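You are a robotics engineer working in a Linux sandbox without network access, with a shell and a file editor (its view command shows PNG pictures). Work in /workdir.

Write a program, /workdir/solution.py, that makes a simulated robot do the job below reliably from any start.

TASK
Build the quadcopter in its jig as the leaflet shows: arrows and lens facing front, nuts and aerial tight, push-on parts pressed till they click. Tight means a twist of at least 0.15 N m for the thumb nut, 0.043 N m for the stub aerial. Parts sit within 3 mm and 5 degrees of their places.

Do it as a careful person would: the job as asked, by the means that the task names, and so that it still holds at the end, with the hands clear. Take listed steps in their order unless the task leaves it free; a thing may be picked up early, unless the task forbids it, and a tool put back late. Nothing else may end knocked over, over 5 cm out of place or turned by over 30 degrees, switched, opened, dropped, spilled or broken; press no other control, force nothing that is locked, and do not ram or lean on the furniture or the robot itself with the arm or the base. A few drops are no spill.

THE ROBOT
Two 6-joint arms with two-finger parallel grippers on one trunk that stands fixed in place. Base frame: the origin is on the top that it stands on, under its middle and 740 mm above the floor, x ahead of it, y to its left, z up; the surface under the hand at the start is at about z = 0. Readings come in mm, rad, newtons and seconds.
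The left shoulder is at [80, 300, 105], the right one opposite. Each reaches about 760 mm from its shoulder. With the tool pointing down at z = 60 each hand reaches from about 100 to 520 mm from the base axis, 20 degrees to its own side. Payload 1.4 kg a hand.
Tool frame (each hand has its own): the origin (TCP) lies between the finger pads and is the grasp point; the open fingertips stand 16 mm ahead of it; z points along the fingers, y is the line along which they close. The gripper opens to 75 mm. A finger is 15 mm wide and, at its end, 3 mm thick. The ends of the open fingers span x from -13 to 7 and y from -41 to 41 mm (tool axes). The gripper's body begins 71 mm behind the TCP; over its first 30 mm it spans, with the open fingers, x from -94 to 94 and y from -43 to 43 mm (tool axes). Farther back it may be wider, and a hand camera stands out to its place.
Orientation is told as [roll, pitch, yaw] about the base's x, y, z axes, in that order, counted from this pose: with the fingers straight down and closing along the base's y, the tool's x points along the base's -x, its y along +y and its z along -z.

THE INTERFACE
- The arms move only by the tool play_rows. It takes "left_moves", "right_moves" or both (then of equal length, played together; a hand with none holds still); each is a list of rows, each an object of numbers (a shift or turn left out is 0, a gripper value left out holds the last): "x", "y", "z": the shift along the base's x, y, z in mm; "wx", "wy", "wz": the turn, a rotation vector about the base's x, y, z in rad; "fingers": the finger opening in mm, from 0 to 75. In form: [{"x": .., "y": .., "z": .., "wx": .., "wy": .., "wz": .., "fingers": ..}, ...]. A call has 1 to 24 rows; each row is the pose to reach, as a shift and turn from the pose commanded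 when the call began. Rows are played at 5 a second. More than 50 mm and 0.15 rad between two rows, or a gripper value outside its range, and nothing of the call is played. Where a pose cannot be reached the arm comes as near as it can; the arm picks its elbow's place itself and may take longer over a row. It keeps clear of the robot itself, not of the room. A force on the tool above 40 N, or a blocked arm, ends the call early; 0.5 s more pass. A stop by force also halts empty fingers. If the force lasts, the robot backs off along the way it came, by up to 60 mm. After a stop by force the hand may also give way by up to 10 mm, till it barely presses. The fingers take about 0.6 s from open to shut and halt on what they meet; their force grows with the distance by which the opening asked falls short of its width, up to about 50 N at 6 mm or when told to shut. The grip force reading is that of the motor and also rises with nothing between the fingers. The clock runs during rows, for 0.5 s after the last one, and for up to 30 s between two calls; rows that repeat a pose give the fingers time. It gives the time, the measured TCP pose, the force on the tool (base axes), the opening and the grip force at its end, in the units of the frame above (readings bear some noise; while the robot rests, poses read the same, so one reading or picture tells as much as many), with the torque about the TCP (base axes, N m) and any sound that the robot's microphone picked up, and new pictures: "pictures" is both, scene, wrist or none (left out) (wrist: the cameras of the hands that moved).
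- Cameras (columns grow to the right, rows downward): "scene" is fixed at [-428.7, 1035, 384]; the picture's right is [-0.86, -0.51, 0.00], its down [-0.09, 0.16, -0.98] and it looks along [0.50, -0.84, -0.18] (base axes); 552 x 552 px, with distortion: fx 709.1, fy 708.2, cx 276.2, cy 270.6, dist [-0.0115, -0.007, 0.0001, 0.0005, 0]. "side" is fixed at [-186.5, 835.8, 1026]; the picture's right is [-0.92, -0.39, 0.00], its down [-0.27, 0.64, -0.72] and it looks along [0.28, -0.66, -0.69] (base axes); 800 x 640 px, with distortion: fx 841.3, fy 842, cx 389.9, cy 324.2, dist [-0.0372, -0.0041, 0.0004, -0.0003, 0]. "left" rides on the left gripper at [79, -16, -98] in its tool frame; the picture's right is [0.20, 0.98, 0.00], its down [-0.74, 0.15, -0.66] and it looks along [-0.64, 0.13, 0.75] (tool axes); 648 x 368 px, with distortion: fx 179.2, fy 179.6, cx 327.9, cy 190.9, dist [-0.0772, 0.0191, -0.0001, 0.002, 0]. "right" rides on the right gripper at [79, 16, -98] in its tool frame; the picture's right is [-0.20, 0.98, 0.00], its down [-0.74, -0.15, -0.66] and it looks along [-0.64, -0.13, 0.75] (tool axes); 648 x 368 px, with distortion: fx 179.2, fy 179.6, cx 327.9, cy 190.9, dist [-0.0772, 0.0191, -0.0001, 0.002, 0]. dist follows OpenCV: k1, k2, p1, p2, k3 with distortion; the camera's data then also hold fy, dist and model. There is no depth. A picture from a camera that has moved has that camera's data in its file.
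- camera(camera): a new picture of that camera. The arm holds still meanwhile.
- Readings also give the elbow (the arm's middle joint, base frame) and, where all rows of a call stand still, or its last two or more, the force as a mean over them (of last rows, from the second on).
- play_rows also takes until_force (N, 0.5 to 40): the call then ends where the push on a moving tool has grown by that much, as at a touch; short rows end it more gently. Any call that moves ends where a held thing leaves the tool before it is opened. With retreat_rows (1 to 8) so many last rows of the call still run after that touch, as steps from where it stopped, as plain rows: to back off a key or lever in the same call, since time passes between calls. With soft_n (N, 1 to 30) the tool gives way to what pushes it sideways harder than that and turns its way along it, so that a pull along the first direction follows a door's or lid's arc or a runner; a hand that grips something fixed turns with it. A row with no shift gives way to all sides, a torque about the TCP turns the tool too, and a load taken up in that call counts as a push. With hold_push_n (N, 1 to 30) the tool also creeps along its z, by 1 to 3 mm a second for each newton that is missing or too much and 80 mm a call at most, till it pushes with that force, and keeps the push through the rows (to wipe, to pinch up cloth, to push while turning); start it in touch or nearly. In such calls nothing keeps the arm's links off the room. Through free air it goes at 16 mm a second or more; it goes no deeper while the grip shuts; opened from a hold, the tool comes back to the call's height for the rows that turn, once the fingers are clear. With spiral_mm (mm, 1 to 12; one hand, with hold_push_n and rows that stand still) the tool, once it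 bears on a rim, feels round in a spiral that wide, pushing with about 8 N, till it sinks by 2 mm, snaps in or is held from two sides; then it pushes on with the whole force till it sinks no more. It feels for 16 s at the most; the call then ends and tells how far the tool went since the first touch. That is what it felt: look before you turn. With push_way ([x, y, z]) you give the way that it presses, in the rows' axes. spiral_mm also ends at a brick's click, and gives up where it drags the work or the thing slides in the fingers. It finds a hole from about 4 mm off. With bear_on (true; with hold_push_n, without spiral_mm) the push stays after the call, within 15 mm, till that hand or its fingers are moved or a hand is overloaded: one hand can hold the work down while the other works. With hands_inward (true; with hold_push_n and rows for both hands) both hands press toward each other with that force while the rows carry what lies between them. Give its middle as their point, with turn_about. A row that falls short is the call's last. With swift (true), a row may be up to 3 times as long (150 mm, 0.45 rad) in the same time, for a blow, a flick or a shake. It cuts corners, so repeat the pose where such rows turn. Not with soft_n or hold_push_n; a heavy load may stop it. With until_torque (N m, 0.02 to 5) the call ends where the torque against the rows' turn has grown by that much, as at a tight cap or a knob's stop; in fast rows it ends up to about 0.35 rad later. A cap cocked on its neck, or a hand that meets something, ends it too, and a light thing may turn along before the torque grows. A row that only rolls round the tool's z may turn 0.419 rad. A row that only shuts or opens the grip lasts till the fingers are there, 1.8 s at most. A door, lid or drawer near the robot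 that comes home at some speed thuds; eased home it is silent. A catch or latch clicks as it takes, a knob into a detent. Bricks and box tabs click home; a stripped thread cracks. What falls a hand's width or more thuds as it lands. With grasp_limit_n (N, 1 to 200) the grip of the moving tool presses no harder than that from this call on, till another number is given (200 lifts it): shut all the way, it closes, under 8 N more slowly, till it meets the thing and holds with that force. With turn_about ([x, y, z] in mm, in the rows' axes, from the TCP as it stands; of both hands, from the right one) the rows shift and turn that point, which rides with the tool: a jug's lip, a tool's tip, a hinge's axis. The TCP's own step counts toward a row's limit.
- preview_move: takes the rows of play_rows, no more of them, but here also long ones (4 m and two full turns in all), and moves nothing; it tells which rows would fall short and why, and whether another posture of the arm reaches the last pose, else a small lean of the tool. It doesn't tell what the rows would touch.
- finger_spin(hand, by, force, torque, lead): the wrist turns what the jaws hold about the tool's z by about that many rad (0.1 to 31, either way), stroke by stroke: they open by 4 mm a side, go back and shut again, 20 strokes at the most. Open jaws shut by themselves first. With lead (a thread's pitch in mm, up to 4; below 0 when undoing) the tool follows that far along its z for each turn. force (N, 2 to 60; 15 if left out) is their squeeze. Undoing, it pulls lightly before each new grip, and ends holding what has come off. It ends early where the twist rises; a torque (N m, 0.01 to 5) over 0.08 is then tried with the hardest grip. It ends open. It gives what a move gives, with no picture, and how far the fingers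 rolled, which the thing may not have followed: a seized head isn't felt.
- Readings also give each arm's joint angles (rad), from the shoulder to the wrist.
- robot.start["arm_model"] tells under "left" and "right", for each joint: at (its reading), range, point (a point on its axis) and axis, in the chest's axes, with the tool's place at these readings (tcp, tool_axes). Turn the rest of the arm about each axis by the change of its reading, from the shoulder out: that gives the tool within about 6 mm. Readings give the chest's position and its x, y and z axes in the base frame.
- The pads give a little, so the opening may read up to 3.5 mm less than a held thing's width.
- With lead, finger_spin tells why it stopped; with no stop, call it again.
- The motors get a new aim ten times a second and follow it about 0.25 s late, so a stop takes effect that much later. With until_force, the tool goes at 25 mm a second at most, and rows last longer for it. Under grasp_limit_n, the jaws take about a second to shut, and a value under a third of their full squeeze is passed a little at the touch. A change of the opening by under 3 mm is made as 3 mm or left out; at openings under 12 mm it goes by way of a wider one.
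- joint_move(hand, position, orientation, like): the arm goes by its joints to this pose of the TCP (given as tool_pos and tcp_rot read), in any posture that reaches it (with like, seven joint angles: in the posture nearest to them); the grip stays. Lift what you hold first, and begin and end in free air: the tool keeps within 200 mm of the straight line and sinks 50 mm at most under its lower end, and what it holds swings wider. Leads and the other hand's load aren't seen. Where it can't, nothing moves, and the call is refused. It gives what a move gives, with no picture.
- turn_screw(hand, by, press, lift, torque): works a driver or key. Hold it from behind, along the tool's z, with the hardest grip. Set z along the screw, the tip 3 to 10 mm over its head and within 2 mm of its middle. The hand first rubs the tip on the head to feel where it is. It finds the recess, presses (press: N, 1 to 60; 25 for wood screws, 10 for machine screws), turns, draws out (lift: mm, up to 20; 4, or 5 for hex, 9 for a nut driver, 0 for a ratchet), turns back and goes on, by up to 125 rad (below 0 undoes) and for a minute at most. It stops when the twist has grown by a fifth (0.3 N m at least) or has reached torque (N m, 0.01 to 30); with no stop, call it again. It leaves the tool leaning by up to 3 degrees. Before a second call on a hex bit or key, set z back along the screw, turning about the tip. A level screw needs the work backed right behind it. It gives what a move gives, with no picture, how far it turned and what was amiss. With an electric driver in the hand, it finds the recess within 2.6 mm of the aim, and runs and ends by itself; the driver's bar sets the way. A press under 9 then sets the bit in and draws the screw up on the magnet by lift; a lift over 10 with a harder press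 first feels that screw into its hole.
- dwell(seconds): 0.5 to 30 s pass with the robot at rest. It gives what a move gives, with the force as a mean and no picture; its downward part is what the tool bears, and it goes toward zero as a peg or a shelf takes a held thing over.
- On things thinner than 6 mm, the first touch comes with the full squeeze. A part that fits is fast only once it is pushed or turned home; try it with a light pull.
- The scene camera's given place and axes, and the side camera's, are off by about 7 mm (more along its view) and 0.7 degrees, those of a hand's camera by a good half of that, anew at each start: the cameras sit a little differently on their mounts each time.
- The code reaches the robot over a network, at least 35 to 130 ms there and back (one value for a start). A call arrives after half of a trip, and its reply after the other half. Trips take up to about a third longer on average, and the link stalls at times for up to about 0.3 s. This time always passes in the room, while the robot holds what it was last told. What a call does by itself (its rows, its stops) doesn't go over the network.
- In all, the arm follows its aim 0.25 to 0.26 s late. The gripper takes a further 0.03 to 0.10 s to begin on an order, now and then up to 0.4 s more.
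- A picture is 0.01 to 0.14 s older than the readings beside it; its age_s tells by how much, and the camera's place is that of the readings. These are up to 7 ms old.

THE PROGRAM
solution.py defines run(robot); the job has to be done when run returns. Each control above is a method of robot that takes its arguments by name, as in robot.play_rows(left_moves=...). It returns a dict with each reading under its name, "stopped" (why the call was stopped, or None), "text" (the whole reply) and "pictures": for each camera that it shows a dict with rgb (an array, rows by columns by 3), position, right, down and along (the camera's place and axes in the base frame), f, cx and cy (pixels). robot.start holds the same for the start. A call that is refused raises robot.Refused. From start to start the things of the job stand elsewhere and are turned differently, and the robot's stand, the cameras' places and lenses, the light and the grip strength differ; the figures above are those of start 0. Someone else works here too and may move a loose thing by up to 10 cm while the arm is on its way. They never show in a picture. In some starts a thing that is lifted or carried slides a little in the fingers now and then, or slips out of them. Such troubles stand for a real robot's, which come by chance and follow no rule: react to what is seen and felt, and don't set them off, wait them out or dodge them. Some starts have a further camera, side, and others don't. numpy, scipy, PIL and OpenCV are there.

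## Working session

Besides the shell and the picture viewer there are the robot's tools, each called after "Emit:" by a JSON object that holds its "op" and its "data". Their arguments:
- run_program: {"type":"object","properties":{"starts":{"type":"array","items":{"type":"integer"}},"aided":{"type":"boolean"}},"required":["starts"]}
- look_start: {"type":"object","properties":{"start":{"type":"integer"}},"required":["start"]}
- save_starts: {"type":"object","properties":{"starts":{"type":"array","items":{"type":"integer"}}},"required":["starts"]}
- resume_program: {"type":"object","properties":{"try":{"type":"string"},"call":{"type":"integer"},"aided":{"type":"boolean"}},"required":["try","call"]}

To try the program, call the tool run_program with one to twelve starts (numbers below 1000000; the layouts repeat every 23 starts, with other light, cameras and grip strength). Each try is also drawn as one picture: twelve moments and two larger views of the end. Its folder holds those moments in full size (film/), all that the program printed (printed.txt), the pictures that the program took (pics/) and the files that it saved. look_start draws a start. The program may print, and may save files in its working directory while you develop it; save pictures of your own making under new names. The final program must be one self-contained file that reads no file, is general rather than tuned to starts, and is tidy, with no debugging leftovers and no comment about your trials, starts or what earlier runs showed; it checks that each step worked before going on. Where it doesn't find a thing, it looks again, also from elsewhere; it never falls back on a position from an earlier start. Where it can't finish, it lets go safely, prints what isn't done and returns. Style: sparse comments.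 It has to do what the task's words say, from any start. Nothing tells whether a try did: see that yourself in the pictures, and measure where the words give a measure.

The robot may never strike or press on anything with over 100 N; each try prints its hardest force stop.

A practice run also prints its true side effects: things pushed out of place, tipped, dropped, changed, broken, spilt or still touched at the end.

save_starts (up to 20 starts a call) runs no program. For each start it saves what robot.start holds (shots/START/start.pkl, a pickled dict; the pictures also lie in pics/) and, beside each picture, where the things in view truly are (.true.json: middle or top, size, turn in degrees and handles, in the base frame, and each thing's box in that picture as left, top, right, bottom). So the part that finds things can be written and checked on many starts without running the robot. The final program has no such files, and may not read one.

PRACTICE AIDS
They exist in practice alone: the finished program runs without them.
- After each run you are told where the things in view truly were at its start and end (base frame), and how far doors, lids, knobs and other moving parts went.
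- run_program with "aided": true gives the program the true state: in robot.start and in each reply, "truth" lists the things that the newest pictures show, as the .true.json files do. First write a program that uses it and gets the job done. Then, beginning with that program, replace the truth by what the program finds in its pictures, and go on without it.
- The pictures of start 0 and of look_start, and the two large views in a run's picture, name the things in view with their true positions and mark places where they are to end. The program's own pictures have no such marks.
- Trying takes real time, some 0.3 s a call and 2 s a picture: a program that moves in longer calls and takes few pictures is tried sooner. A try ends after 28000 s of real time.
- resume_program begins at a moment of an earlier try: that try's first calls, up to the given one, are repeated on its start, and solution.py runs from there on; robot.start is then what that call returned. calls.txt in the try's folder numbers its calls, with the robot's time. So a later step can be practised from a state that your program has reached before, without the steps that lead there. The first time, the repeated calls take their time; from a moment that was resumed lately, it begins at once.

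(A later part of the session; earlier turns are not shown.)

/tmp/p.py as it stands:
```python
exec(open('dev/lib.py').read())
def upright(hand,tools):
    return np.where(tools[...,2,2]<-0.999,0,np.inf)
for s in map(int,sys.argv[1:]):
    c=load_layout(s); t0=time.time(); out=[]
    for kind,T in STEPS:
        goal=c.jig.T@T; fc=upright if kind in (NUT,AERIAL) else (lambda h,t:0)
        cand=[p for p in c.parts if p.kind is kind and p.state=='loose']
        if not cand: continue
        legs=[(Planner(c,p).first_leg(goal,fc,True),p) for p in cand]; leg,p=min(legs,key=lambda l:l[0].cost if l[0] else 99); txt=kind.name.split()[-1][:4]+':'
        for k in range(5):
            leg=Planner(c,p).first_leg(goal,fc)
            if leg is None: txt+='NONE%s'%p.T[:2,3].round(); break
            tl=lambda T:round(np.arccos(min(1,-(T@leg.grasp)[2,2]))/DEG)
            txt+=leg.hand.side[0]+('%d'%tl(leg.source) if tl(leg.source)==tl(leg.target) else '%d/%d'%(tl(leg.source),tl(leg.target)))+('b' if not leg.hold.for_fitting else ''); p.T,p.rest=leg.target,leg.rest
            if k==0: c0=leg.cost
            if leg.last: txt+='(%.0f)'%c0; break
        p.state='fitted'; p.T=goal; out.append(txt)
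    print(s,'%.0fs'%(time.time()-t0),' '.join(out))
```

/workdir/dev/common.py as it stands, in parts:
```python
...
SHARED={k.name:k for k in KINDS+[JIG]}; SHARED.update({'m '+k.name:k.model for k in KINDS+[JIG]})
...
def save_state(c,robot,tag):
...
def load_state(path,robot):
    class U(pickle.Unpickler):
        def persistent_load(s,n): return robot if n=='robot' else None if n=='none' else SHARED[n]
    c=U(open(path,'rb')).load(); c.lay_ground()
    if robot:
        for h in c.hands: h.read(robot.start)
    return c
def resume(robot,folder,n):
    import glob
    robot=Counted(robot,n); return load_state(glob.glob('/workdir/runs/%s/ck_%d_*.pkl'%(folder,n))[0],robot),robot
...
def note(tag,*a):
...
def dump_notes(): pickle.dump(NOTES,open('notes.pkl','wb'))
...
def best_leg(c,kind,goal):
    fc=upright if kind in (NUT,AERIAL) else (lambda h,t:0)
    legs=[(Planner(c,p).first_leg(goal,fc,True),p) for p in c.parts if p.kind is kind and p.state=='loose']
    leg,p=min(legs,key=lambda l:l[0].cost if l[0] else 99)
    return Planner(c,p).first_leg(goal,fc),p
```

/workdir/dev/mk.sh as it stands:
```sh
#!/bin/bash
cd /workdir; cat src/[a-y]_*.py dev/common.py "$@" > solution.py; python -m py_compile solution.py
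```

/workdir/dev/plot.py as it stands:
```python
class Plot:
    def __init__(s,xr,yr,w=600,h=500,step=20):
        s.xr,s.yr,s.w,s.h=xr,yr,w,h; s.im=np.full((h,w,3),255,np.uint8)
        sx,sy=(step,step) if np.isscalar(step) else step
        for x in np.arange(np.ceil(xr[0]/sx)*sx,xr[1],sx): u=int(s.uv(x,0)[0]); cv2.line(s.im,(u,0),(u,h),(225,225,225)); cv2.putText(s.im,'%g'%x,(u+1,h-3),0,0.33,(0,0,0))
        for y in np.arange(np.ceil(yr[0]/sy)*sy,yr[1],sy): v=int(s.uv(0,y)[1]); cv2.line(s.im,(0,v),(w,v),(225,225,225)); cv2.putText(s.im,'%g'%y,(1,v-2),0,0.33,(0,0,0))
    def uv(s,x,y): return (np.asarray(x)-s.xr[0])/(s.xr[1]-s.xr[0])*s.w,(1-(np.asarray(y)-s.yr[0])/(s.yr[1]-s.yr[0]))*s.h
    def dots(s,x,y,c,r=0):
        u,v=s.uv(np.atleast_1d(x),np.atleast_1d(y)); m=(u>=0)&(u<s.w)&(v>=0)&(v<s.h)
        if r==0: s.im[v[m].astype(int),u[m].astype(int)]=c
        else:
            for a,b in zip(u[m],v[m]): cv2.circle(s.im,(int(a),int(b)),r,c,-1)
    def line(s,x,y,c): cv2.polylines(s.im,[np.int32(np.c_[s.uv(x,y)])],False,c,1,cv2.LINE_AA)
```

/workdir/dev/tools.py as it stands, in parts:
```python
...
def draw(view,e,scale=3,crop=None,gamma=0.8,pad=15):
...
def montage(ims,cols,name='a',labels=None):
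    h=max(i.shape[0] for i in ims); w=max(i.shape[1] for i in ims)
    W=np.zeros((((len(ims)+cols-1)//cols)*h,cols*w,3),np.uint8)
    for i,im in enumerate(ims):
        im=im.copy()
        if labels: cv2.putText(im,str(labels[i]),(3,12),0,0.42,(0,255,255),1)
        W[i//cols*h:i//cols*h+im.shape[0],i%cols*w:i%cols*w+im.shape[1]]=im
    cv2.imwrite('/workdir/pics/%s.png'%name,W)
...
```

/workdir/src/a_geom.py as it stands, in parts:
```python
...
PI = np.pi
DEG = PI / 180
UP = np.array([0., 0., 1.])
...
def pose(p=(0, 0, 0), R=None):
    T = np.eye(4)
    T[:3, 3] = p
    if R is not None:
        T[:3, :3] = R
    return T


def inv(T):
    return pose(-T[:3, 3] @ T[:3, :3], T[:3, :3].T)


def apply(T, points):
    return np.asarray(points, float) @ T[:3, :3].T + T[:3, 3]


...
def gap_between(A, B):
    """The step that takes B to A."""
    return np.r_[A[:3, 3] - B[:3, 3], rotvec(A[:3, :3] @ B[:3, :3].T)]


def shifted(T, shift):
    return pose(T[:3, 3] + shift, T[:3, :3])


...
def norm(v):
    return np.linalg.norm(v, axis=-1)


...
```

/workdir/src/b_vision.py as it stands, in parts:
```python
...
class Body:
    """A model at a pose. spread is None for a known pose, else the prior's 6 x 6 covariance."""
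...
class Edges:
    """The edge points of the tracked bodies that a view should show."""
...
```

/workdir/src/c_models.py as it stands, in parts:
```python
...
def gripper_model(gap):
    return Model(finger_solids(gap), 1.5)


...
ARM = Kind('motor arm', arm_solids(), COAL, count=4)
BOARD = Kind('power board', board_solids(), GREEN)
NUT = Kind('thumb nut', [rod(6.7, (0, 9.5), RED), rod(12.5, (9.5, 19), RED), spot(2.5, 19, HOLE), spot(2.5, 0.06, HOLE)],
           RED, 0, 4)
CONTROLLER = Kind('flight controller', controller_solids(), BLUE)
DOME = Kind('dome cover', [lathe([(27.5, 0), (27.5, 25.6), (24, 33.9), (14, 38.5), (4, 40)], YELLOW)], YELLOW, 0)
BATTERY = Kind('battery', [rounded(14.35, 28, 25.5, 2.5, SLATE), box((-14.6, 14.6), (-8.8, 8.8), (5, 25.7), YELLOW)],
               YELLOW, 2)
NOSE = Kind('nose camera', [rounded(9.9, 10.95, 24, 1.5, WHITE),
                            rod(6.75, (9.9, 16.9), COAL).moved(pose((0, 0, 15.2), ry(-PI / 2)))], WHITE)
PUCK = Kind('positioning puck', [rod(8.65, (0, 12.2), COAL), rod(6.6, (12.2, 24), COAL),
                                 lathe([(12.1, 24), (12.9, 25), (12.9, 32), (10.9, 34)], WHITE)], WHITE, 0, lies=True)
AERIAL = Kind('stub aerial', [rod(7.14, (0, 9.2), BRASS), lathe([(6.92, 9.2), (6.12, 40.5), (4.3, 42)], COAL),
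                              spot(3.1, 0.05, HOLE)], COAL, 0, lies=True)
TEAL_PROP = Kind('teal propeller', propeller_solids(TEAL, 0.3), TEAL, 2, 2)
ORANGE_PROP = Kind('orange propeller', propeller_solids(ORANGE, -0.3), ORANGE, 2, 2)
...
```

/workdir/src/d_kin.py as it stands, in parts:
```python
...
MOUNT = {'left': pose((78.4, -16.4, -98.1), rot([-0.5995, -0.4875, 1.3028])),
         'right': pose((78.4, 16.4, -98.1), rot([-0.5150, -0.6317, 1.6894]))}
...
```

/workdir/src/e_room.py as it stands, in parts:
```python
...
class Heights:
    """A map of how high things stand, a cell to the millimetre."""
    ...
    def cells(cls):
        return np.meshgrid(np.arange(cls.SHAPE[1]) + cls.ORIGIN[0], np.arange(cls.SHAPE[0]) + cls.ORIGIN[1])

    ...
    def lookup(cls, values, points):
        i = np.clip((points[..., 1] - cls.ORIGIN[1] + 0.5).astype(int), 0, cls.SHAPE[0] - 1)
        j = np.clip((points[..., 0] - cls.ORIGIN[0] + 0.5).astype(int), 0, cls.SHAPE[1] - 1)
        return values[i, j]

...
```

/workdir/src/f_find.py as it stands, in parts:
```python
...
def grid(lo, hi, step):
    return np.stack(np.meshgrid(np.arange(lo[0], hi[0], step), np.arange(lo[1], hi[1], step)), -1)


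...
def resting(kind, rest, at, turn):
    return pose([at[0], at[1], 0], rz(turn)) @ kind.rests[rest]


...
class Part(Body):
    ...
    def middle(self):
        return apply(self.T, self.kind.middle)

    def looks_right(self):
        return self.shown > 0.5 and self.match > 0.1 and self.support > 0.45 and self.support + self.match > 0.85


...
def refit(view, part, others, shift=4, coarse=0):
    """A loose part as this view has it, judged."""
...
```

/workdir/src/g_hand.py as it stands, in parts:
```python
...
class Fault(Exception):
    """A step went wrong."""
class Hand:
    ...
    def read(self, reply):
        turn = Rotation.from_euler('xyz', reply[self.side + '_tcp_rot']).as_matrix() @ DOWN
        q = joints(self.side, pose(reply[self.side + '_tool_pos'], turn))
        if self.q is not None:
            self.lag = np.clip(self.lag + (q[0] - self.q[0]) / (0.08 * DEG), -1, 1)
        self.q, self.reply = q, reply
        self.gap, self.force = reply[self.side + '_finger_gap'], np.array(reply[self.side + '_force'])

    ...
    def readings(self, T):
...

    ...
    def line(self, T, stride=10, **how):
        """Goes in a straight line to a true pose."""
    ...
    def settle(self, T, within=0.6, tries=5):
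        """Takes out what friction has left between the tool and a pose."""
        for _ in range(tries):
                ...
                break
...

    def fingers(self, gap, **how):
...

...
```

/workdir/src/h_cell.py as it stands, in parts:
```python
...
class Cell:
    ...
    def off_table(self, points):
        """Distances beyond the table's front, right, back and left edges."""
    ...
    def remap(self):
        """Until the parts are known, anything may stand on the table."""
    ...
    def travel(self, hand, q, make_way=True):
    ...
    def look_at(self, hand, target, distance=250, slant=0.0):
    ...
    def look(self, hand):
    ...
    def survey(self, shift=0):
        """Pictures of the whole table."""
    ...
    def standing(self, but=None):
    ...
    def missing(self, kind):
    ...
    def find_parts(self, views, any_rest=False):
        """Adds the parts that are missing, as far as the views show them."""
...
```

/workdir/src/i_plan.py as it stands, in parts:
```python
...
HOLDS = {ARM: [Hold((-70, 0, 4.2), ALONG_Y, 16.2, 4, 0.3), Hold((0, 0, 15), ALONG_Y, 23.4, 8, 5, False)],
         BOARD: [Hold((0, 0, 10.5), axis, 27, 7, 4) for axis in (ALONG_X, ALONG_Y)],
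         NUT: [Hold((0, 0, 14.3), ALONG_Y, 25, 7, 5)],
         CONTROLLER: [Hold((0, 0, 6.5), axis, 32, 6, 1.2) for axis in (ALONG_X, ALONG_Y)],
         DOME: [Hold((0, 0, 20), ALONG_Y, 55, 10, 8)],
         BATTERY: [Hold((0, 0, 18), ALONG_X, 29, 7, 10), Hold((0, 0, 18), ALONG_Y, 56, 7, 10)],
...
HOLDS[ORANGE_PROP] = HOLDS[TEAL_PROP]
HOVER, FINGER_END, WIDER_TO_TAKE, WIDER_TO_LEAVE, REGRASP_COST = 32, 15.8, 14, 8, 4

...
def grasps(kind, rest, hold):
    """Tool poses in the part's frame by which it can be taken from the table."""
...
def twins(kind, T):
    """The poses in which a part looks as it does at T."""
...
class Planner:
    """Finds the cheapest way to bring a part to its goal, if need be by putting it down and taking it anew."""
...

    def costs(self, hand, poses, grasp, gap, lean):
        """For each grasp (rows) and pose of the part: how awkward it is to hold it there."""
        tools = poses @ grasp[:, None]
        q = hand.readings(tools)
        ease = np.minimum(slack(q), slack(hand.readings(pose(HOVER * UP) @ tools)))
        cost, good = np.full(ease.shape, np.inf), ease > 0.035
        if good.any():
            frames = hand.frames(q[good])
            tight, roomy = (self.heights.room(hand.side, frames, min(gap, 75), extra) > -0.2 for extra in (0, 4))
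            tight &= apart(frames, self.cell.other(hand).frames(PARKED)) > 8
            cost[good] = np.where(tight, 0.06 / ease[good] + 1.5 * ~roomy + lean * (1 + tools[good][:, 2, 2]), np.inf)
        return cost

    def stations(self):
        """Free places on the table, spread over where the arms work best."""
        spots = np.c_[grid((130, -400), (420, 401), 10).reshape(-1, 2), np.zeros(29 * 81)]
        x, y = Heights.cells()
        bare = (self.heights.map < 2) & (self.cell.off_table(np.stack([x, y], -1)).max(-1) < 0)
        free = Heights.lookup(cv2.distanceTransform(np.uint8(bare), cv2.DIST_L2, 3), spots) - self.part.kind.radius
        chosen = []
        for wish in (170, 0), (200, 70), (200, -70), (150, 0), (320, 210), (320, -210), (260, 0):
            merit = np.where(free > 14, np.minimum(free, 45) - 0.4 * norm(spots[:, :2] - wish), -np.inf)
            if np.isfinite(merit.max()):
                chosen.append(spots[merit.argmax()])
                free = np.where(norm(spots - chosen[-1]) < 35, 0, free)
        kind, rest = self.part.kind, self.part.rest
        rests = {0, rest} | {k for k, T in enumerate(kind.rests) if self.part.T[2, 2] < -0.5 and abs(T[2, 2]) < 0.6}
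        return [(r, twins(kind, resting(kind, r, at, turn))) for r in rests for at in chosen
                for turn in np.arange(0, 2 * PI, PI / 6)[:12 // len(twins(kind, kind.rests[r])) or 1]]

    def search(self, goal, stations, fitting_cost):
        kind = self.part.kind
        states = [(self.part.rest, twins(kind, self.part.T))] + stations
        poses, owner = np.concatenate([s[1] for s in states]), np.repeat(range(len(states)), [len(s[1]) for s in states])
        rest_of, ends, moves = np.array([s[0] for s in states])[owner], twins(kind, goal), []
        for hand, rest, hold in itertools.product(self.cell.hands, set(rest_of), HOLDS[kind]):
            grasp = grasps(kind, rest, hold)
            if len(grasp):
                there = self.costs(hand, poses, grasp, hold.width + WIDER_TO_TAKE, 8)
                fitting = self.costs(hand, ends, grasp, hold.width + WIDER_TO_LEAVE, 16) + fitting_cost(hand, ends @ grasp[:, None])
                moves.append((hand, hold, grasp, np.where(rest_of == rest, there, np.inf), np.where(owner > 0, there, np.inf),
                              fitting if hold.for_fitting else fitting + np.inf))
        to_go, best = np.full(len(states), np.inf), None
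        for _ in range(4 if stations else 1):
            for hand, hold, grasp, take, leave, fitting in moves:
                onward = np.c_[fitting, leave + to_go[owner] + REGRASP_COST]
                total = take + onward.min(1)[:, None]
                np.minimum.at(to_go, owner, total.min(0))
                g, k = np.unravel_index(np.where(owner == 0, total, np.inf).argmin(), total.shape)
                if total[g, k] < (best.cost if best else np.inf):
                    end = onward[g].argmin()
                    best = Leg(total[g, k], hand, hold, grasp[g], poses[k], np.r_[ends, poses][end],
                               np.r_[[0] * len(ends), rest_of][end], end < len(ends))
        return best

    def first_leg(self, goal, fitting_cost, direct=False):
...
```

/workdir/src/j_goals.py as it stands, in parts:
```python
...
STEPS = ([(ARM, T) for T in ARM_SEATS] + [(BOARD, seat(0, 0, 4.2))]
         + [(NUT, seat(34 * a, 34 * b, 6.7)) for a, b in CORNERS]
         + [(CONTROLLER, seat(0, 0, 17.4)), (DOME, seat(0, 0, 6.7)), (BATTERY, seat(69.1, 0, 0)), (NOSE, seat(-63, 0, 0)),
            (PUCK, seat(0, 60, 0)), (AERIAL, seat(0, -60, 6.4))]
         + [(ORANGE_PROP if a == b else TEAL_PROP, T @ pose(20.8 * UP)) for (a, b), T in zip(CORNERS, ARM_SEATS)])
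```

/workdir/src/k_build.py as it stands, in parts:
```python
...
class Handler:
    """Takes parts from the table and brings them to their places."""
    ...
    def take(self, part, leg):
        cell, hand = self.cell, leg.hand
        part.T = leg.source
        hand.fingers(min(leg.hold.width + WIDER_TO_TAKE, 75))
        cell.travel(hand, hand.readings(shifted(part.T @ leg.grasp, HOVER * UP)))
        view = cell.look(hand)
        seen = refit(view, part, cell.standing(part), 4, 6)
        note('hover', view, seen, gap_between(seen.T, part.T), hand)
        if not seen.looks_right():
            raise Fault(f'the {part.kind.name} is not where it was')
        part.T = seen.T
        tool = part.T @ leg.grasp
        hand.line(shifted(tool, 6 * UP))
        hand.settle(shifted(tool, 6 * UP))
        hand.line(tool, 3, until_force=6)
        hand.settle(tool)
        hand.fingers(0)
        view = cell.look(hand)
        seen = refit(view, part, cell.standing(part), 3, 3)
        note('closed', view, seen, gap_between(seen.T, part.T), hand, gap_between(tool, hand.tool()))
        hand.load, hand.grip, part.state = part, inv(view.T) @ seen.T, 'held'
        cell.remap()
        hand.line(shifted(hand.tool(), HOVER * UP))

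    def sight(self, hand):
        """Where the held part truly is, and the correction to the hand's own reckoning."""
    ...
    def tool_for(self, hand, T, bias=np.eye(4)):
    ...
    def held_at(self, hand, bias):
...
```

```bash
cd /workdir && cat >> dev/lib.py <<'E'
exec(compile(open('/workdir/dev/common.py').read(),'common','exec'))
def load_ck(folder,n): return load_state(glob.glob('/workdir/runs/%s/ck_%d_*.pkl'%(folder,n))[0],None)
def load_notes(folder):
    out=[]
    for tag,d,b in pickle.load(open('/workdir/runs/%s/notes.pkl'%folder,'rb')):
        v=object.__new__(View); v.__dict__=d; v.raw=np.float32(v.raw); out.append((tag,v,b))
    return out
E
cat > /tmp/d.py <<'E'
exec(open('dev/lib.py').read())
c=load_ck('012_start0',71)
goal=c.jig.T@STEPS[0][1]; print(c.jig.T[:3,3])
for p in [p for p in c.parts if p.kind is ARM]:
  P=Planner(c,p); print(p.T[:3,3])
  for hold in HOLDS[ARM]:
    G=grasps(ARM,0,hold)
    for h in c.hands:
        print(h.side,P.costs(h,p.T[None],G,30,8).ravel().round(1),P.costs(h,goal[None],G,24,8).ravel().round(1))
E
python /tmp/d.py
```

```text
[378.47 -79.28  -0.  ]
[382.23 227.86   0.  ]
left [inf inf inf inf 0.7 0.7 1.1 1.  0.5 0.2 0.1 0.3 inf inf] [inf inf inf inf inf inf inf inf inf inf inf inf inf inf]
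right [inf inf inf inf inf inf inf inf inf inf inf inf inf inf] [2.5 2.  1.8 inf inf inf inf inf inf inf inf inf inf inf]
left [inf inf 1.5 0.5 0.3 0.3 0.5 inf inf 3.1 1.  0.5 0.2 0.1 0.2 0.6 1.1 inf] [inf inf inf inf inf inf inf inf inf inf inf inf inf inf inf inf inf inf]
right [inf inf inf inf inf inf inf inf inf inf inf inf inf inf inf inf inf inf] [1.6 1.  0.8 inf inf inf inf inf inf inf inf inf inf inf inf inf inf inf]
[122.11  -0.13   0.  ]
left [1.1 0.6 0.2 0.1 1.7 inf inf inf inf 0.2 0.1 0.2 inf inf] [inf inf inf inf inf inf inf inf inf inf inf inf inf inf]
right [inf inf inf inf inf inf inf inf inf 1.7 0.1 0.3 inf inf] [2.5 2.  1.8 inf inf inf inf inf inf inf inf inf inf inf]
left [1.7 inf inf inf inf inf inf inf inf inf inf inf inf inf inf inf 1.  inf] [inf inf inf inf inf inf inf inf inf inf inf inf inf inf inf inf inf inf]
right [inf inf inf inf inf inf inf inf inf inf inf inf inf inf inf inf 1.3 inf] [1.6 1.  0.8 inf inf inf inf inf inf inf inf inf inf inf inf inf inf inf]
[408.29  55.81   0.  ]
left [inf inf inf inf inf inf inf 2.5 2.1 inf inf inf inf inf] [inf inf inf inf inf inf inf inf inf inf inf inf inf inf]
right [inf inf inf inf inf inf inf 3.3 inf inf inf inf inf inf] [2.5 2.  1.8 inf inf inf inf inf inf inf inf inf inf inf]
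left [inf inf inf inf inf inf inf inf inf 1.6 1.  0.5 0.2 0.3 inf inf inf inf] [inf inf inf inf inf inf inf inf inf inf inf inf inf inf inf inf inf inf]
right [inf inf inf inf inf inf 1.3 1.5 inf 1.7 1.1 0.8 inf inf inf inf inf inf] [1.6 1.  0.8 inf inf inf inf inf inf inf inf inf inf inf inf inf inf inf]
[257.63 111.69   0.  ]
left [inf inf inf inf inf inf inf 0.9 0.5 0.2 0.1 0.3 0.7 inf] [inf inf inf inf inf inf inf inf inf inf inf inf inf inf]
right [inf inf inf inf inf inf 1.9 1.1 0.7 inf inf inf inf inf] [2.5 2.  1.8 inf inf inf inf inf inf inf inf inf inf inf]
left [inf inf inf inf inf inf 1.1 inf inf 1.6 1.  0.5 0.2 0.1 0.2 0.6 1.2 inf] [inf inf inf inf inf inf inf inf inf inf inf inf inf inf inf inf inf inf]
right [inf inf inf inf 0.7 0.5 0.7 inf inf 1.6 1.  0.6 0.3 0.9 inf inf inf inf] [1.6 1.  0.8 inf inf inf inf inf inf inf inf inf inf inf inf inf inf inf]
```

```bash
cd /workdir && python - <<'E'
s=open('src/i_plan.py').read()
a=s.index("    def stations(self):"); b=s.index("    def search(self")
s=s[:a]+'''    def stations(self):
        """Ways to put the part down in free places, spread over where the arms work best."""
        kind, spots = self.part.kind, grid((110, -420), (440, 421), 12).reshape(-1, 2)
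        bare = (self.heights.map < 2) & (self.cell.off_table(np.stack(Heights.cells(), -1)).max(-1) < 0)
        free = cv2.distanceTransform(np.uint8(bare), cv2.DIST_L2, 3)
        rests = {0, self.part.rest} | {k for k, T in enumerate(kind.rests) if self.part.T[2, 2] < -0.5 and abs(T[2, 2]) < 0.6}
        found = []
        for rest in rests:
            for turn in np.arange(12 // len(twins(kind, kind.rests[rest])) or 1) * PI / 6:
                outline = cv2.convexHull(np.float32(apply(resting(kind, rest, (0, 0), turn), kind.skin)[:, :2]))[:, 0]
                outline = np.vstack([outline, (outline + np.roll(outline, 1, 0)) / 2, outline / 2])
                room = Heights.lookup(free, spots[:, None] + outline).min(1)
                for wish in (170, 0), (200, 80), (200, -80), (320, 210), (320, -210), (270, 0):
                    merit = np.where(room > 9, np.minimum(room, 35) - 0.3 * norm(spots - wish), -np.inf)
                    if np.isfinite(merit.max()):
                        found.append((rest, twins(kind, resting(kind, rest, spots[merit.argmax()], turn))))
                        room = np.where(norm(spots - spots[merit.argmax()]) < 35, 0, room)
        return found

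'''+s[b:]
s=s.replace("HOVER, FINGER_END, WIDER_TO_TAKE, WIDER_TO_LEAVE, REGRASP_COST = 32,","ENTRY = {ARM: 20.8, BOARD: 16.6, NUT: 14.1, CONTROLLER: 5.6, DOME: 20.1, BATTERY: 7.9, NOSE: 5.2, PUCK: 10, AERIAL: 5.8,\n         TEAL_PROP: 7, ORANGE_PROP: 7}\nHOVER, FINGER_END, WIDER_TO_TAKE, WIDER_TO_LEAVE, REGRASP_COST = 22,")
s=s.replace("def costs(self, hand, poses, grasp, gap, lean):","def costs(self, hand, poses, grasp, gap, lean, hover=HOVER):").replace("pose(HOVER * UP) @ tools","pose(hover * UP) @ tools")
s=s.replace("fitting = self.costs(hand, ends, grasp, hold.width + WIDER_TO_LEAVE, 16) + fitting_cost(hand, ends @ grasp[:, None])","fitting = (self.costs(hand, ends, grasp, hold.width + WIDER_TO_LEAVE, 16, ENTRY[kind] + 8)\n                           + fitting_cost(hand, ends @ grasp[:, None]))")
open('src/i_plan.py','w').write(s)
E
python /tmp/p.py 0 1 2 3 4 5 6 7
```

```text
0 14s arm:l0br9(6) arm:r0(2) arm:r18(2) arm:l0br0(5) boar:r0(0) nut:l0(1) nut:l0r0(5) nut:l0r0(4) nut:l0(0) cont:r18(2) cove:r0(0) batt:l27(4) came:r9(1) puck:r0l44/36(10) aeri:NONE[350. 341.] prop:r18(2) prop:r0(1) prop:r0(0) prop:NONE[ 272. -509.]
1 10s arm:l0(2) arm:l9(2) arm:l0(0) arm:r9(1) boar:l9(1) nut:l0(0) nut:l0(0) nut:l0(0) nut:l0(0) cont:r0l0(5) cove:r36(6) batt:NONE[100. 394.] came:NONE[596. 364.] puck:r40l0(8) aeri:l0(0) prop:r36(5) prop:r18(2) prop:r36(6) prop:r36(5)
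2 10s arm:l0(2) arm:l9(2) arm:l0(0) arm:l0(0) boar:l0(1) nut:l0(0) nut:l0(0) nut:l0(0) nut:l0(0) cont:l0(0) cove:r18(3) batt:l9(1) came:l0l9(5) puck:r0l44/36(10) aeri:l0(0) prop:r0l0(5) prop:l18(2) prop:r9(1) prop:NONE[ 661. -195.]
3 15s arm:l0(2) arm:l0br0(8) arm:l0bl0(5) arm:NONE[69. 11.] boar:r0(0) nut:l0(0) nut:l0(0) nut:l0(0) nut:l0(0) cont:NONE[ 142. -352.] cove:r0(0) batt:l9(1) came:l9(2) puck:r0l44/36(10) aeri:NONE[394. 449.] prop:NONE[407. -93.] prop:r0(0) prop:r0(0) prop:NONE[  45. -135.]
4 11s arm:l0(2) arm:l18(3) arm:l0(0) arm:l9r0(5) boar:r9(1) nut:l0(0) nut:l0r0(5) nut:l0(0) nut:l0(0) cont:l9(1) cove:r9(1) batt:l9(1) puck:r0l44/36(10) aeri:l0r0(5) prop:r36(5) prop:r0(1) prop:r0(0) prop:NONE[ 278. -439.]
5 10s arm:r9(2) arm:r0(2) arm:l18(2) arm:l9br0(5) boar:r0(0) nut:l0(1) nut:l0r0(5) nut:l0r0(4) nut:l0(0) cont:r0(0) cove:r0(0) batt:r36(5) came:l9(1) puck:r0l44/36(10) aeri:NONE[250. 239.] prop:r18(2) prop:r0(1) prop:r0(0) prop:r0(0)
6 7s arm:l0(2) arm:l9(3) arm:l27(3) arm:l27(3) boar:r9(2) nut:l0(0) nut:NONE[362. 273.] nut:l0(0) nut:l0(0) cont:r18(1) cove:r18(1) batt:l9l18(6) came:l9(1) puck:l44/36(6) aeri:NONE[269. 290.] prop:r0l9(5) prop:r18(2) prop:r0(0) prop:r18(3)
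7 7s arm:l0(2) arm:l9(2) arm:l9(1) arm:l9(1) boar:r9(1) nut:l0(0) nut:l0(1) nut:l0(0) nut:NONE[130. 315.] cont:r9(1) cove:r9(1) batt:l9(1) came:l27r9(6) puck:l44/36(6) aeri:NONE[260. 448.] prop:r36(5) prop:r9(1) prop:r18r0(5) prop:r9(1)
```

```bash
cd /workdir && cat >> src/k_build.py <<'E'

    def let_go(self, hand, leg, T, state):
        part = hand.load
        part.T, part.rest, part.state, hand.load = T, leg.rest, state, None
        hand.fingers(min(leg.hold.width + WIDER_TO_LEAVE, 75))
        hand.line(shifted(hand.tool(), HOVER * UP))
        self.cell.remap()

    def put_down(self, leg):
        cell, hand = self.cell, leg.hand
        tool = self.tool_for(hand, leg.target)
        cell.travel(hand, hand.readings(shifted(tool, HOVER * UP)))
        hand.line(shifted(tool, 4 * UP))
        hand.settle(shifted(tool, 4 * UP))
        st = hand.line(shifted(tool, -6 * UP), 2, until_force=3)
        note('down', gap_between(hand.tool(), tool), hand, st)
        self.let_go(hand, leg, leg.target, 'loose')
E
cat >> dev/common.py <<'E'
def fetch(c,H,kind,goal):
    leg,p=best_leg(c,kind,goal)
    while True:
        print('==',kind.name,p.T[:2,3],leg.hand.side,leg.last,'tilt %.0f/%.0f'%tuple(np.arccos(min(1,-(T@leg.grasp)[2,2]))/DEG for T in (leg.source,leg.target)))
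        H.take(p,leg)
        if leg.last: return leg,p
        H.put_down(leg); leg=Planner(c,p).first_leg(goal,upright if kind in (NUT,AERIAL) else (lambda h,t:0))
E
cat > dev/e5.py <<'E'
def run(robot):
    c,robot=resume(robot,'012_start0',71); H=Handler(c)
    try:
        for kind,T in STEPS[:2]:
            goal=c.jig.T@T; leg,p=fetch(c,H,kind,goal); h=leg.hand
            c.travel(h,h.readings(H.tool_for(h,shifted(goal,29*UP))))
            bias=H.sight(h)
            A=H.tool_for(h,shifted(goal,23*UP),bias); h.line(A); h.settle(A,0.4)
            bias=H.sight(h); note('off',gap_between(H.held_at(h,bias),goal),h)
            A=H.tool_for(h,shifted(goal,23*UP),bias); h.settle(A,0.3)
            save_state(c,robot,'above')
            for z in (19,12,6,2,-2):
                st=h.line(H.tool_for(h,shifted(goal,z*UP),bias),2,until_force=8); note('z %d'%z,gap_between(H.held_at(h,bias),goal),h,st)
            print(h.reply['text'])
            bias=H.sight(h); note('off',gap_between(H.held_at(h,bias),goal),h)
            H.let_go(h,leg,H.held_at(h,bias),'fitted'); c.look(h)
    except Fault: traceback.print_exc(file=sys.stdout)
    dump_notes()
E
dev/mk.sh dev/e5.py
```

```text
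(no output)
```

Emit:
{"op": "resume_program", "data": {"try": "012_start0", "call": 71}}

```text
start 0: the program ran to its end; ended at 207 s after 29 calls; force stops 0; side effects: none; picture: runs/015_start0/film.png
truly, at the start (base frame, mm): motor arm middle [304.0, 113.0, 14.0], turned -177.0 degrees; motor arm middle [166.0, 13.0, 14.0], turned -161.0 degrees; motor arm middle [453.0, 48.0, 14.0], turned 169.0 degrees; motor arm middle [396.0, 188.0, 14.0], turned 98.0 degrees; power board middle [108.0, -134.0, 10.0], turned -150.0 degrees; small battery middle [489.0, 198.0, 13.0], turned 88.0 degrees; thumb nut middle [342.0, 157.0, 10.0], turned -91.0 degrees; thumb nut middle [250.0, 210.0, 10.0], turned -90.0 degrees; thumb nut middle [295.0, 269.0, 10.0], turned -129.0 degrees; thumb nut middle [238.0, 267.0, 10.0], turned -121.0 degrees; flight controller middle [548.0, -389.0, 5.0], turned 136.0 degrees; dome cover middle [246.0, -215.0, 20.0], turned -71.0 degrees; nose camera middle [160.0, 114.0, 12.0], turned 71.0 degrees; stub aerial middle [364.0, 319.0, 7.0], turned -75.0 degrees; positioning puck middle [421.0, -238.0, 12.0], turned -117.0 degrees; teal propeller middle [472.0, -350.0, 9.0], turned -137.0 degrees
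truly, at the end (base frame, mm): motor arm middle [304.0, 113.0, 14.0], turned -177.0 degrees; motor arm middle [166.0, 13.0, 14.0], turned -161.0 degrees; motor arm middle [453.0, 48.0, 14.0], turned 169.0 degrees; motor arm middle [229.0, -1.0, 14.0], turned 61.0 degrees; power board middle [108.0, -134.0, 10.0], turned -150.0 degrees; small battery middle [489.0, 198.0, 13.0], turned 88.0 degrees; thumb nut middle [342.0, 157.0, 10.0], turned -91.0 degrees; thumb nut middle [250.0, 210.0, 10.0], turned -90.0 degrees; thumb nut middle [295.0, 269.0, 10.0], turned -129.0 degrees; thumb nut middle [238.0, 267.0, 10.0], turned -121.0 degrees; flight controller middle [548.0, -389.0, 5.0], turned 136.0 degrees; dome cover middle [246.0, -215.0, 20.0], turned -71.0 degrees; nose camera middle [160.0, 114.0, 12.0], turned 71.0 degrees; stub aerial middle [364.0, 319.0, 7.0], turned -75.0 degrees; positioning puck middle [421.0, -238.0, 12.0], turned -117.0 degrees; orange propeller middle [223.0, -412.0, 9.0], turned 155.0 degrees
== motor arm [382.23 227.86] left False tilt 0/0
hover #0 sup 0.61 ext 491 match 0.30 shown 1.00 [ 0.6 -0.2  0.  -0.  -0.  -0.4] gap 36.9 F [-0.3  0.5  0.1]
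closed #1 sup 0.46 ext 398 match 0.18 shown 0.88 [-0.5 -0.3  0.   0.   0.   0.9] gap 22.4 F [ 0.3 -0.6 -0.4] [ 0.4  0.1  0.3  0.  -0.   0. ]
down [-0.5  0.6  0.2  0.3  0.1 -0.1] gap 22.4 F [-0.2  0.5 -0.3] stopped in row 5 (left hand): the force on the tool changed by as much as was asked; the commanded pose now lies on the row's line, as far along as the tool got
== motor arm [263.67  52.75] right True tilt 9/9
hover #2 sup 0.10 ext 498 match -0.01 shown 0.96 [-5.9 -0.2 -0.   0.  -0.   0.9] gap 30.2 F [-0.6 -0.8  0.3]
Traceback (most recent call last):
  File "solution.py", line 1666, in run
    goal=c.jig.T@T; leg,p=fetch(c,H,kind,goal); h=leg.hand
                          ~~~~~^^^^^^^^^^^^^^^
  File "solution.py", line 1659, in fetch
    H.take(p,leg)
    ~~~~~~^^^^^^^
  File "solution.py", line 1542, in take
    raise Fault(f'the {part.kind.name} is not where it was')
sol.Fault: the motor arm is not where it was
```

```bash
cd /workdir && cat > dev/n.py <<'E'
exec(open('dev/lib.py').read())
folder=sorted(glob.glob('runs/%s_*'%sys.argv[1]))[0].split('/')[1] if '_' not in sys.argv[1] else sys.argv[1]
N=load_notes(folder); ims=[]; lab=[]; S=float(os.environ.get('S',2))
for k in map(int,sys.argv[2:]):
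    tag,v,bs=N[k]; v.image=v.raw*np.float32(os.environ.get('G',1.15))
    bodies=[Body(SHARED[n].model,T) for n,T in bs]; v.riders=[(gripper_model(round(v.gap)),inv(MOUNT[v.side]))]
    e=Edges(v,bodies) if bodies and not os.environ.get('RAW') else None
    crop=tuple(map(int,os.environ.get('CROP','170,40,490,300').split(',')))
    ims.append(draw(v,e,int(S),crop)); lab.append('%d %s'%(k,tag))
montage(ims,int(os.environ.get('COLS',2)),labels=lab)
E
python dev/n.py 015 0 1 2
```

```text
(no output)
```

View /workdir/pics/a.png

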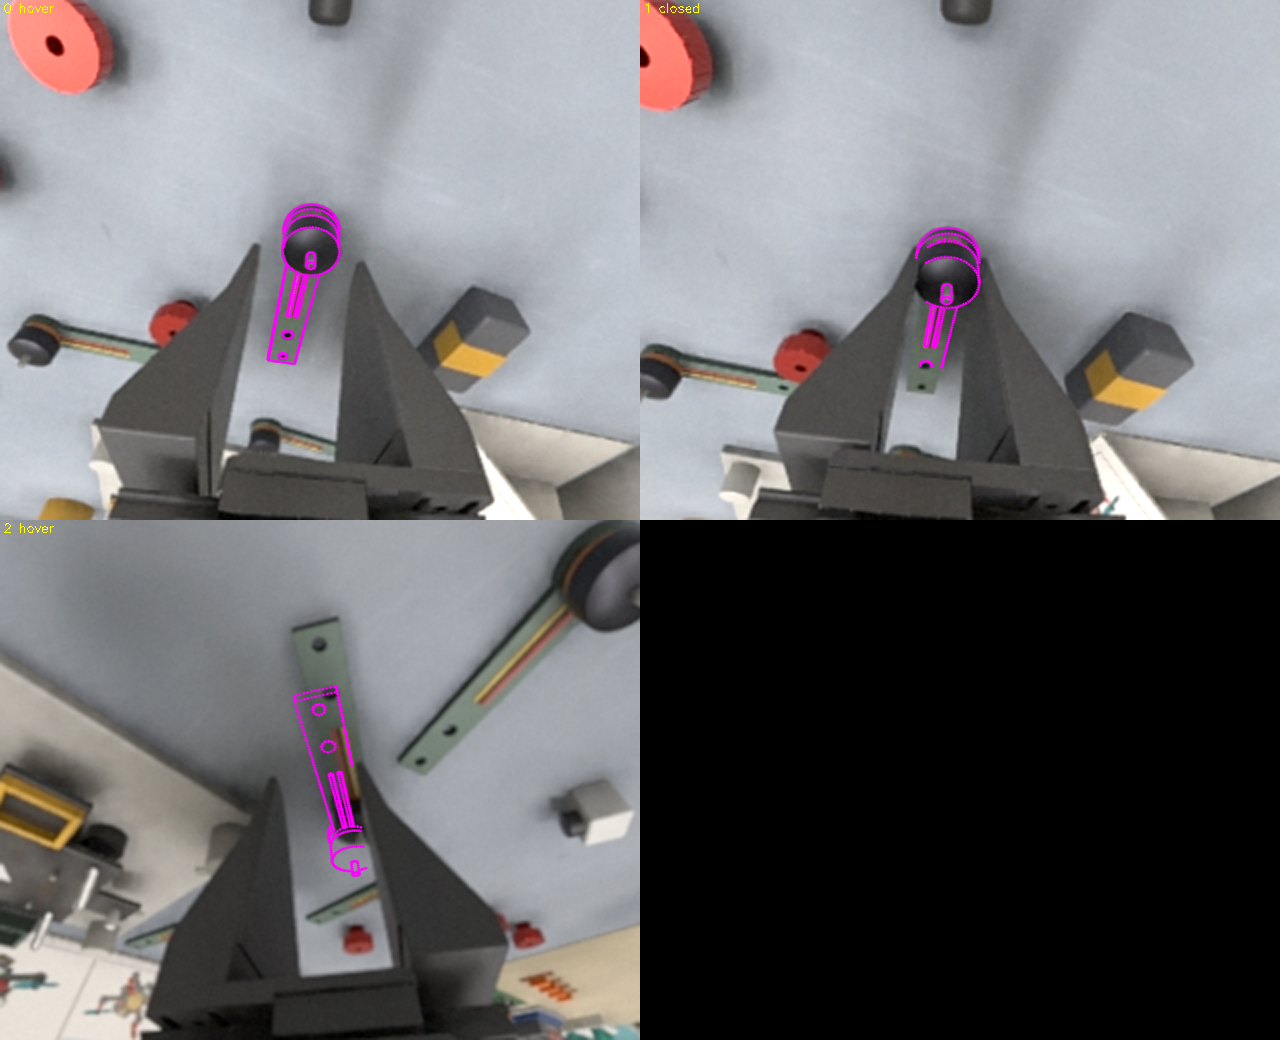

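```bash
cd /workdir && ls runs/015_start0 runs/015_start0/film; tail -32 runs/015_start0/calls.txt | cut -c1-150
```

```text
runs/015_start0:
calls.txt
film
film.png
notes.pkl
pics
printed.txt
solution.py

runs/015_start0/film:
00_161s.png
01_161s.png
02_171s.png
03_171s.png
04_181s.png
05_181s.png
06_192s.png
07_192s.png
08_202s.png
09_202s.png
10_207s.png
11_207s.png
69 158.6 s play_rows
70 161.3 s play_rows
71 162.1 s play_rows
72 164.5 s play_rows
73 167.5 s play_rows
74 171.1 s play_rows
75 171.9 s play_rows
76 173.1 s play_rows
77 174.3 s play_rows
78 175.2 s play_rows
79 176.0 s play_rows
80 176.8 s play_rows
81 177.7 s play_rows
82 178.5 s play_rows
83 180.0 s play_rows
84 180.8 s play_rows
85 182.2 s play_rows
86 184.7 s play_rows
87 186.3 s play_rows
88 187.3 s play_rows
89 188.2 s play_rows
90 189.0 s play_rows
91 190.0 s play_rows
92 191.7 s play_rows
93 192.9 s play_rows
94 194.1 s play_rows
95 195.6 s play_rows
96 197.1 s play_rows
97 200.9 s play_rows
98 202.3 s play_rows
99 205.8 s play_rows
100 206.6 s play_rows
```

View /workdir/runs/015_start0/film.png

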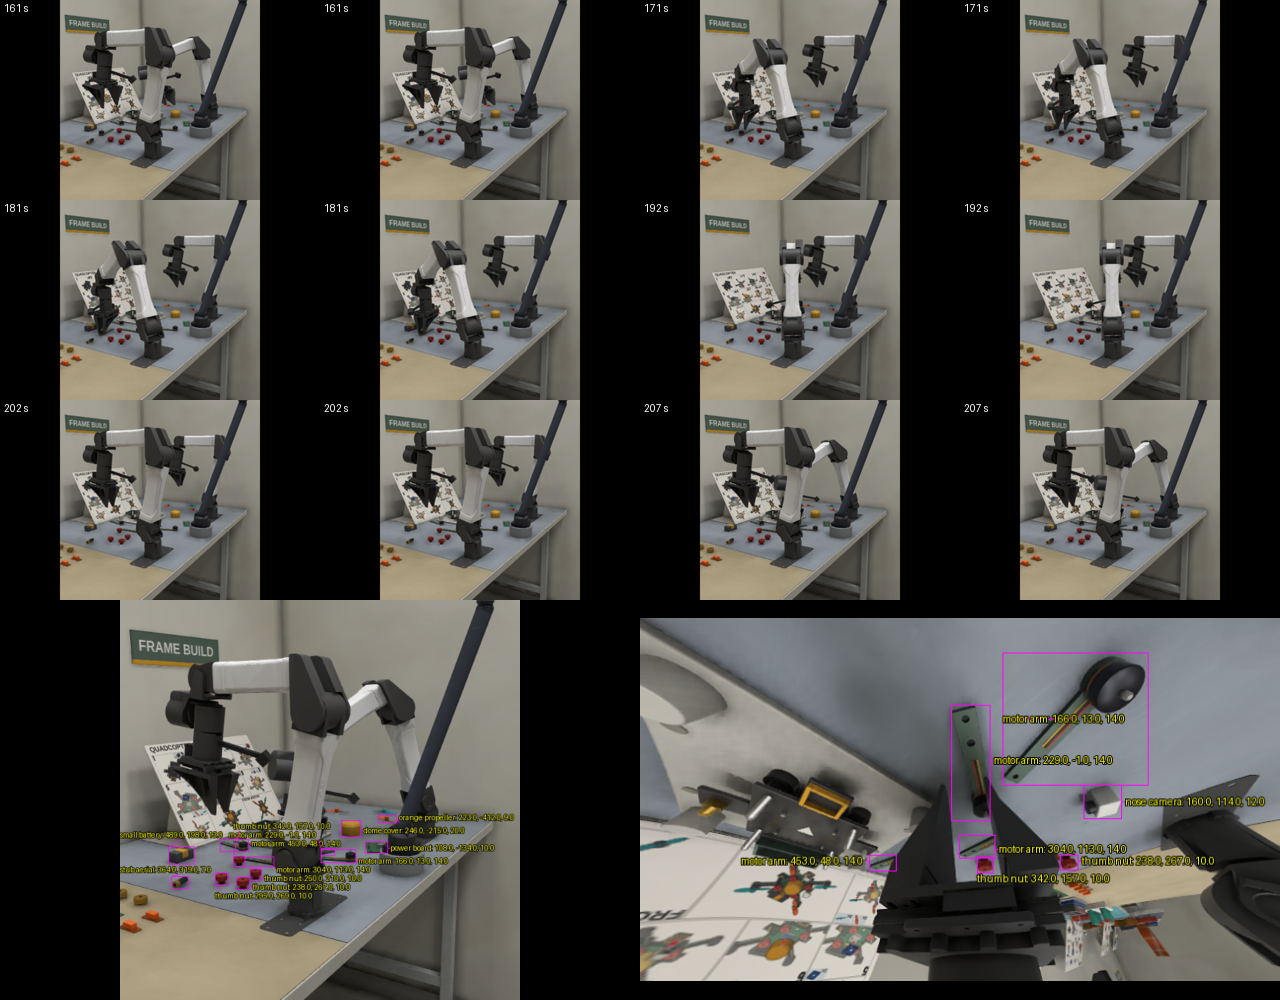

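```bash
cd /workdir && cat >> src/h_cell.py <<'E'

    def review(self, view, around, within=200):
        """Checks the loose parts near a point against a view, and looks for those that have gone."""
        gone = []
        for part in self.parts:
            if part.state == 'loose' and norm(part.middle() - around) < within and norm(part.middle() - view.T[:3, 3]) < 330:
                seen = refit(view, part, self.standing(part), 4, 5)
                if seen.looks_right():
                    part.T = seen.T if norm(part.middle() - around) < 20 else part.T
                elif seen.shown > 0.8 and (seen.match < 0.05 or seen.support < 0.3):
                    note('gone', view, seen, part.kind.name)
                    gone.append(part)
        if gone:
            self.find_again(gone, [view])
        return not gone

    def find_again(self, gone, views):
        self.parts = [part for part in self.parts if part not in gone]
        self.find_parts(views, any_rest=True)
        self.surveyed = False
        self.remap()
        for part, distance, hand in itertools.product(gone, (280, 210), self.hands):
            if self.missing(part.kind) and not hand.load:
                views += filter(None, [self.look_at(hand, part.middle(), distance)])
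                self.find_parts(views, any_rest=True)
        for shift in (0, 115):
            if any(self.missing(part.kind) for part in gone):
                self.find_parts(self.survey(shift), any_rest=True)
        self.surveyed = True
        self.remap()
E
python - <<'E'
s=open('/workdir/src/k_build.py').read()
s=s.replace('''        part.T = leg.source
        hand.fingers(min''','''        part.T = leg.source
        view = cell.look_at(hand, part.middle(), 200)
        if view and not cell.review(view, part.middle()):
            raise Fault('something has been moved')
        hand.fingers(min''')
s=s.replace('''        if not seen.looks_right():
            raise''','''        if not seen.looks_right():
            cell.find_again([part], [view])
            raise''')
s=s.replace('''        self.let_go(hand, leg, leg.target, 'loose')
''','''        part = hand.load
        self.let_go(hand, leg, leg.target, 'loose')
        view = cell.look(hand)
        seen = refit(view, part, cell.standing(part), 3, 5)
        note('left', view, seen, gap_between(seen.T, part.T))
''')
open('/workdir/src/k_build.py','w').write(s)
s=open('/workdir/dev/common.py').read()
s=s[:s.index('def fetch')]+'''def fetch(c,H,kind,goal):
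    for _ in range(6):
        leg,p=best_leg(c,kind,goal)
        print('==',kind.name,p.T[:2,3],leg.hand.side,leg.last,'tilt %.0f/%.0f'%tuple(np.arccos(min(1,-(T@leg.grasp)[2,2]))/DEG for T in (leg.source,leg.target)))
        try:
            H.take(p,leg)
            if leg.last: return leg,p
            H.put_down(leg)
        except Fault as e: print('FAULT',e)
'''
open('/workdir/dev/common.py','w').write(s)
E
dev/mk.sh dev/e5.py
```

```text
(no output)
```

Emit:
{"op": "resume_program", "data": {"try": "012_start0", "call": 71}}

```text
start 0: the program ran to its end; ended at 342 s after 129 calls; force stops 0; side effects: none; picture: runs/016_start0/film.png
truly, at the start (base frame, mm): motor arm middle [304.0, 113.0, 14.0], turned -177.0 degrees; motor arm middle [166.0, 13.0, 14.0], turned -161.0 degrees; motor arm middle [453.0, 48.0, 14.0], turned 169.0 degrees; motor arm middle [396.0, 188.0, 14.0], turned 98.0 degrees; power board middle [108.0, -134.0, 10.0], turned -150.0 degrees; small battery middle [489.0, 198.0, 13.0], turned 88.0 degrees; thumb nut middle [342.0, 157.0, 10.0], turned -91.0 degrees; thumb nut middle [250.0, 210.0, 10.0], turned -90.0 degrees; thumb nut middle [295.0, 269.0, 10.0], turned -129.0 degrees; thumb nut middle [238.0, 267.0, 10.0], turned -121.0 degrees; flight controller middle [548.0, -389.0, 5.0], turned 136.0 degrees; dome cover middle [246.0, -215.0, 20.0], turned -71.0 degrees; nose camera middle [160.0, 114.0, 12.0], turned 71.0 degrees; stub aerial middle [364.0, 319.0, 7.0], turned -75.0 degrees; positioning puck middle [421.0, -238.0, 12.0], turned -117.0 degrees; teal propeller middle [472.0, -350.0, 9.0], turned -137.0 degrees
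truly, at the end (base frame, mm): motor arm middle [304.0, 113.0, 14.0], turned -177.0 degrees; motor arm middle [437.0, -133.0, 44.0], turned -45.0 degrees; motor arm middle [453.0, 48.0, 14.0], turned 169.0 degrees; motor arm middle [437.0, -28.0, 44.0], turned 45.0 degrees; power board middle [108.0, -134.0, 10.0], turned -150.0 degrees; small battery middle [489.0, 198.0, 13.0], turned 88.0 degrees; thumb nut middle [342.0, 157.0, 10.0], turned -91.0 degrees; thumb nut middle [250.0, 210.0, 10.0], turned -90.0 degrees; thumb nut middle [295.0, 269.0, 10.0], turned -129.0 degrees; thumb nut middle [238.0, 267.0, 10.0], turned -121.0 degrees; flight controller middle [548.0, -389.0, 5.0], turned 136.0 degrees; dome cover middle [246.0, -215.0, 20.0], turned -71.0 degrees; nose camera middle [160.0, 114.0, 12.0], turned 71.0 degrees; stub aerial middle [364.0, 319.0, 7.0], turned -75.0 degrees; positioning puck middle [421.0, -238.0, 12.0], turned -117.0 degrees; teal propeller middle [472.0, -350.0, 9.0], turned -137.0 degrees
z of: [2.269, -1.92]
chest position: [-0.0, 0.0, 105.0]
chest axes: [[1.0, 0.0, 0.0], [0.0, 1.0, 0.0], [0.0, 0.0, 1.0]]
jig #10 sup 0.63 ext 3125 [ 0.7  0.4  0.5 -0.3  0.1  0.1] [0.16 0.16 0.11 0.08 0.08 0.04]
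held #11 sup 0.56 ext 211 match 0.11 shown 0.67 [-0.1 -0.1 -0.   0.2 -0.2  0. ] [0.64 0.57 0.8  0.59 0.57 0.28]
off [-0.2  0.2 -0.2 -0.  -0.   0.1] gap 15.1 F [1.6 0.9 2. ]
== motor arm [122.11  -0.13] right True tilt 0/0
hover #12 sup 0.65 ext 774 match 0.40 shown 1.00 [ 1.4  1.1  0.   0.  -0.   1.2] gap 29.9 F [ 1.  -0.6 -0.2]
closed #13 sup 0.65 ext 817 match 0.35 shown 0.98 [ 0.6 -0.   0.   0.  -0.   0.6] gap 15.1 F [0.4 0.  3.7] [ 0.3  0.1 -0.8  0.  -0.1  0.1]
jig #14 sup 0.65 ext 1878 [-0.3  1.5 -0.6 -0.   0.2  0.1] [0.43 0.47 0.35 0.16 0.14 0.08]
held #15 sup 0.63 ext 816 match 0.36 shown 0.98 [ 0.  -0.2  0.6 -0.  -0.1 -0.2] [0.16 0.11 0.51 0.46 0.49 0.22]
jig #16 sup 0.66 ext 2055 [ 0.   0.5 -0.5 -0.1  0.1  0.1] [0.4  0.46 0.34 0.16 0.13 0.07]
held #17 sup 0.66 ext 817 match 0.36 shown 0.98 [-0.1 -0.1  0.3  0.1 -0.1 -0.2] [0.12 0.11 0.43 0.35 0.41 0.21]
off [ 0.4 -0.9 23.8 -0.  -0.2 -0.2] gap 15.1 F [0.9 0.9 0. ]
z 19 [-0.1  0.  20.2  0.  -0.1 -0.2] gap 15.1 F [ 0.2 -0.3  0.1] None
z 12 [ 0.1 -0.3 11.  -0.2  0.3  0.3] gap 15.1 F [1.6 0.1 0.1] None
z 6 [ 0.  -0.6  5.2 -0.   0.1 -0.1] gap 15.1 F [-0.7 -0.3 -1.1] None
z 2 [-0.5 -0.7  3.2  0.   0.  -0.3] gap 15.1 F [-0.2  0.2 -0.3] None
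z -2 [-0.7  0.3 -0.3 -0.1  0.1  0.1] gap 15.1 F [ 0.2 -0.1  2.9] None
time_s: 337.2
left_tool_pos: [259.3, 299.9, 181.5]
left_tcp_rot: [0.0, -0.187, 0.004]
left_force: [-0.2, 0.5, 0.7]
left_torque: [0.02, 0.01, 0.02]
left_finger_gap: 31.2
left_finger_force: 0.2
left_joint angles: [0.0, -0.251, 0.0, 1.801, 1.405, 1.571, 0.003]
left_elbow: [13.9, 299.9, 361.1]
right_tool_pos: [412.9, -112.7, 44.8]
right_tcp_rot: [0.002, -0.032, 2.311]
right_force: [0.2, -0.1, 2.9]
right_torque: [0.03, -0.02, -0.01]
right_finger_gap: 15.1
right_finger_force: 50.2
right_joint angles: [0.583, 0.494, 0.0, 1.52, 1.133, 1.539, -1.726]
right_elbow: [180.8, -220.1, 336.8]
right joints allow a turn about the tool's z of: [3.84, -0.175]
chest position: [-0.0, 0.0, 105.0]
chest axes: [[1.0, 0.0, 0.0], [0.0, 1.0, 0.0], [0.0, 0.0, 1.0]]
jig #18 sup 0.64 ext 2085 [ 0.2  0.1 -0.5 -0.1  0.3 -0. ] [0.29 0.38 0.29 0.16 0.11 0.06]
held #19 sup 0.66 ext 782 match 0.35 shown 0.98 [-0.1 -0.1  0.3  0.  -0.2 -0.1] [0.16 0.11 0.5  0.46 0.5  0.22]
off [-0.8 -0.   0.   0.  -0.1 -0.1] gap 15.1 F [0.3 0.  1.7]
```

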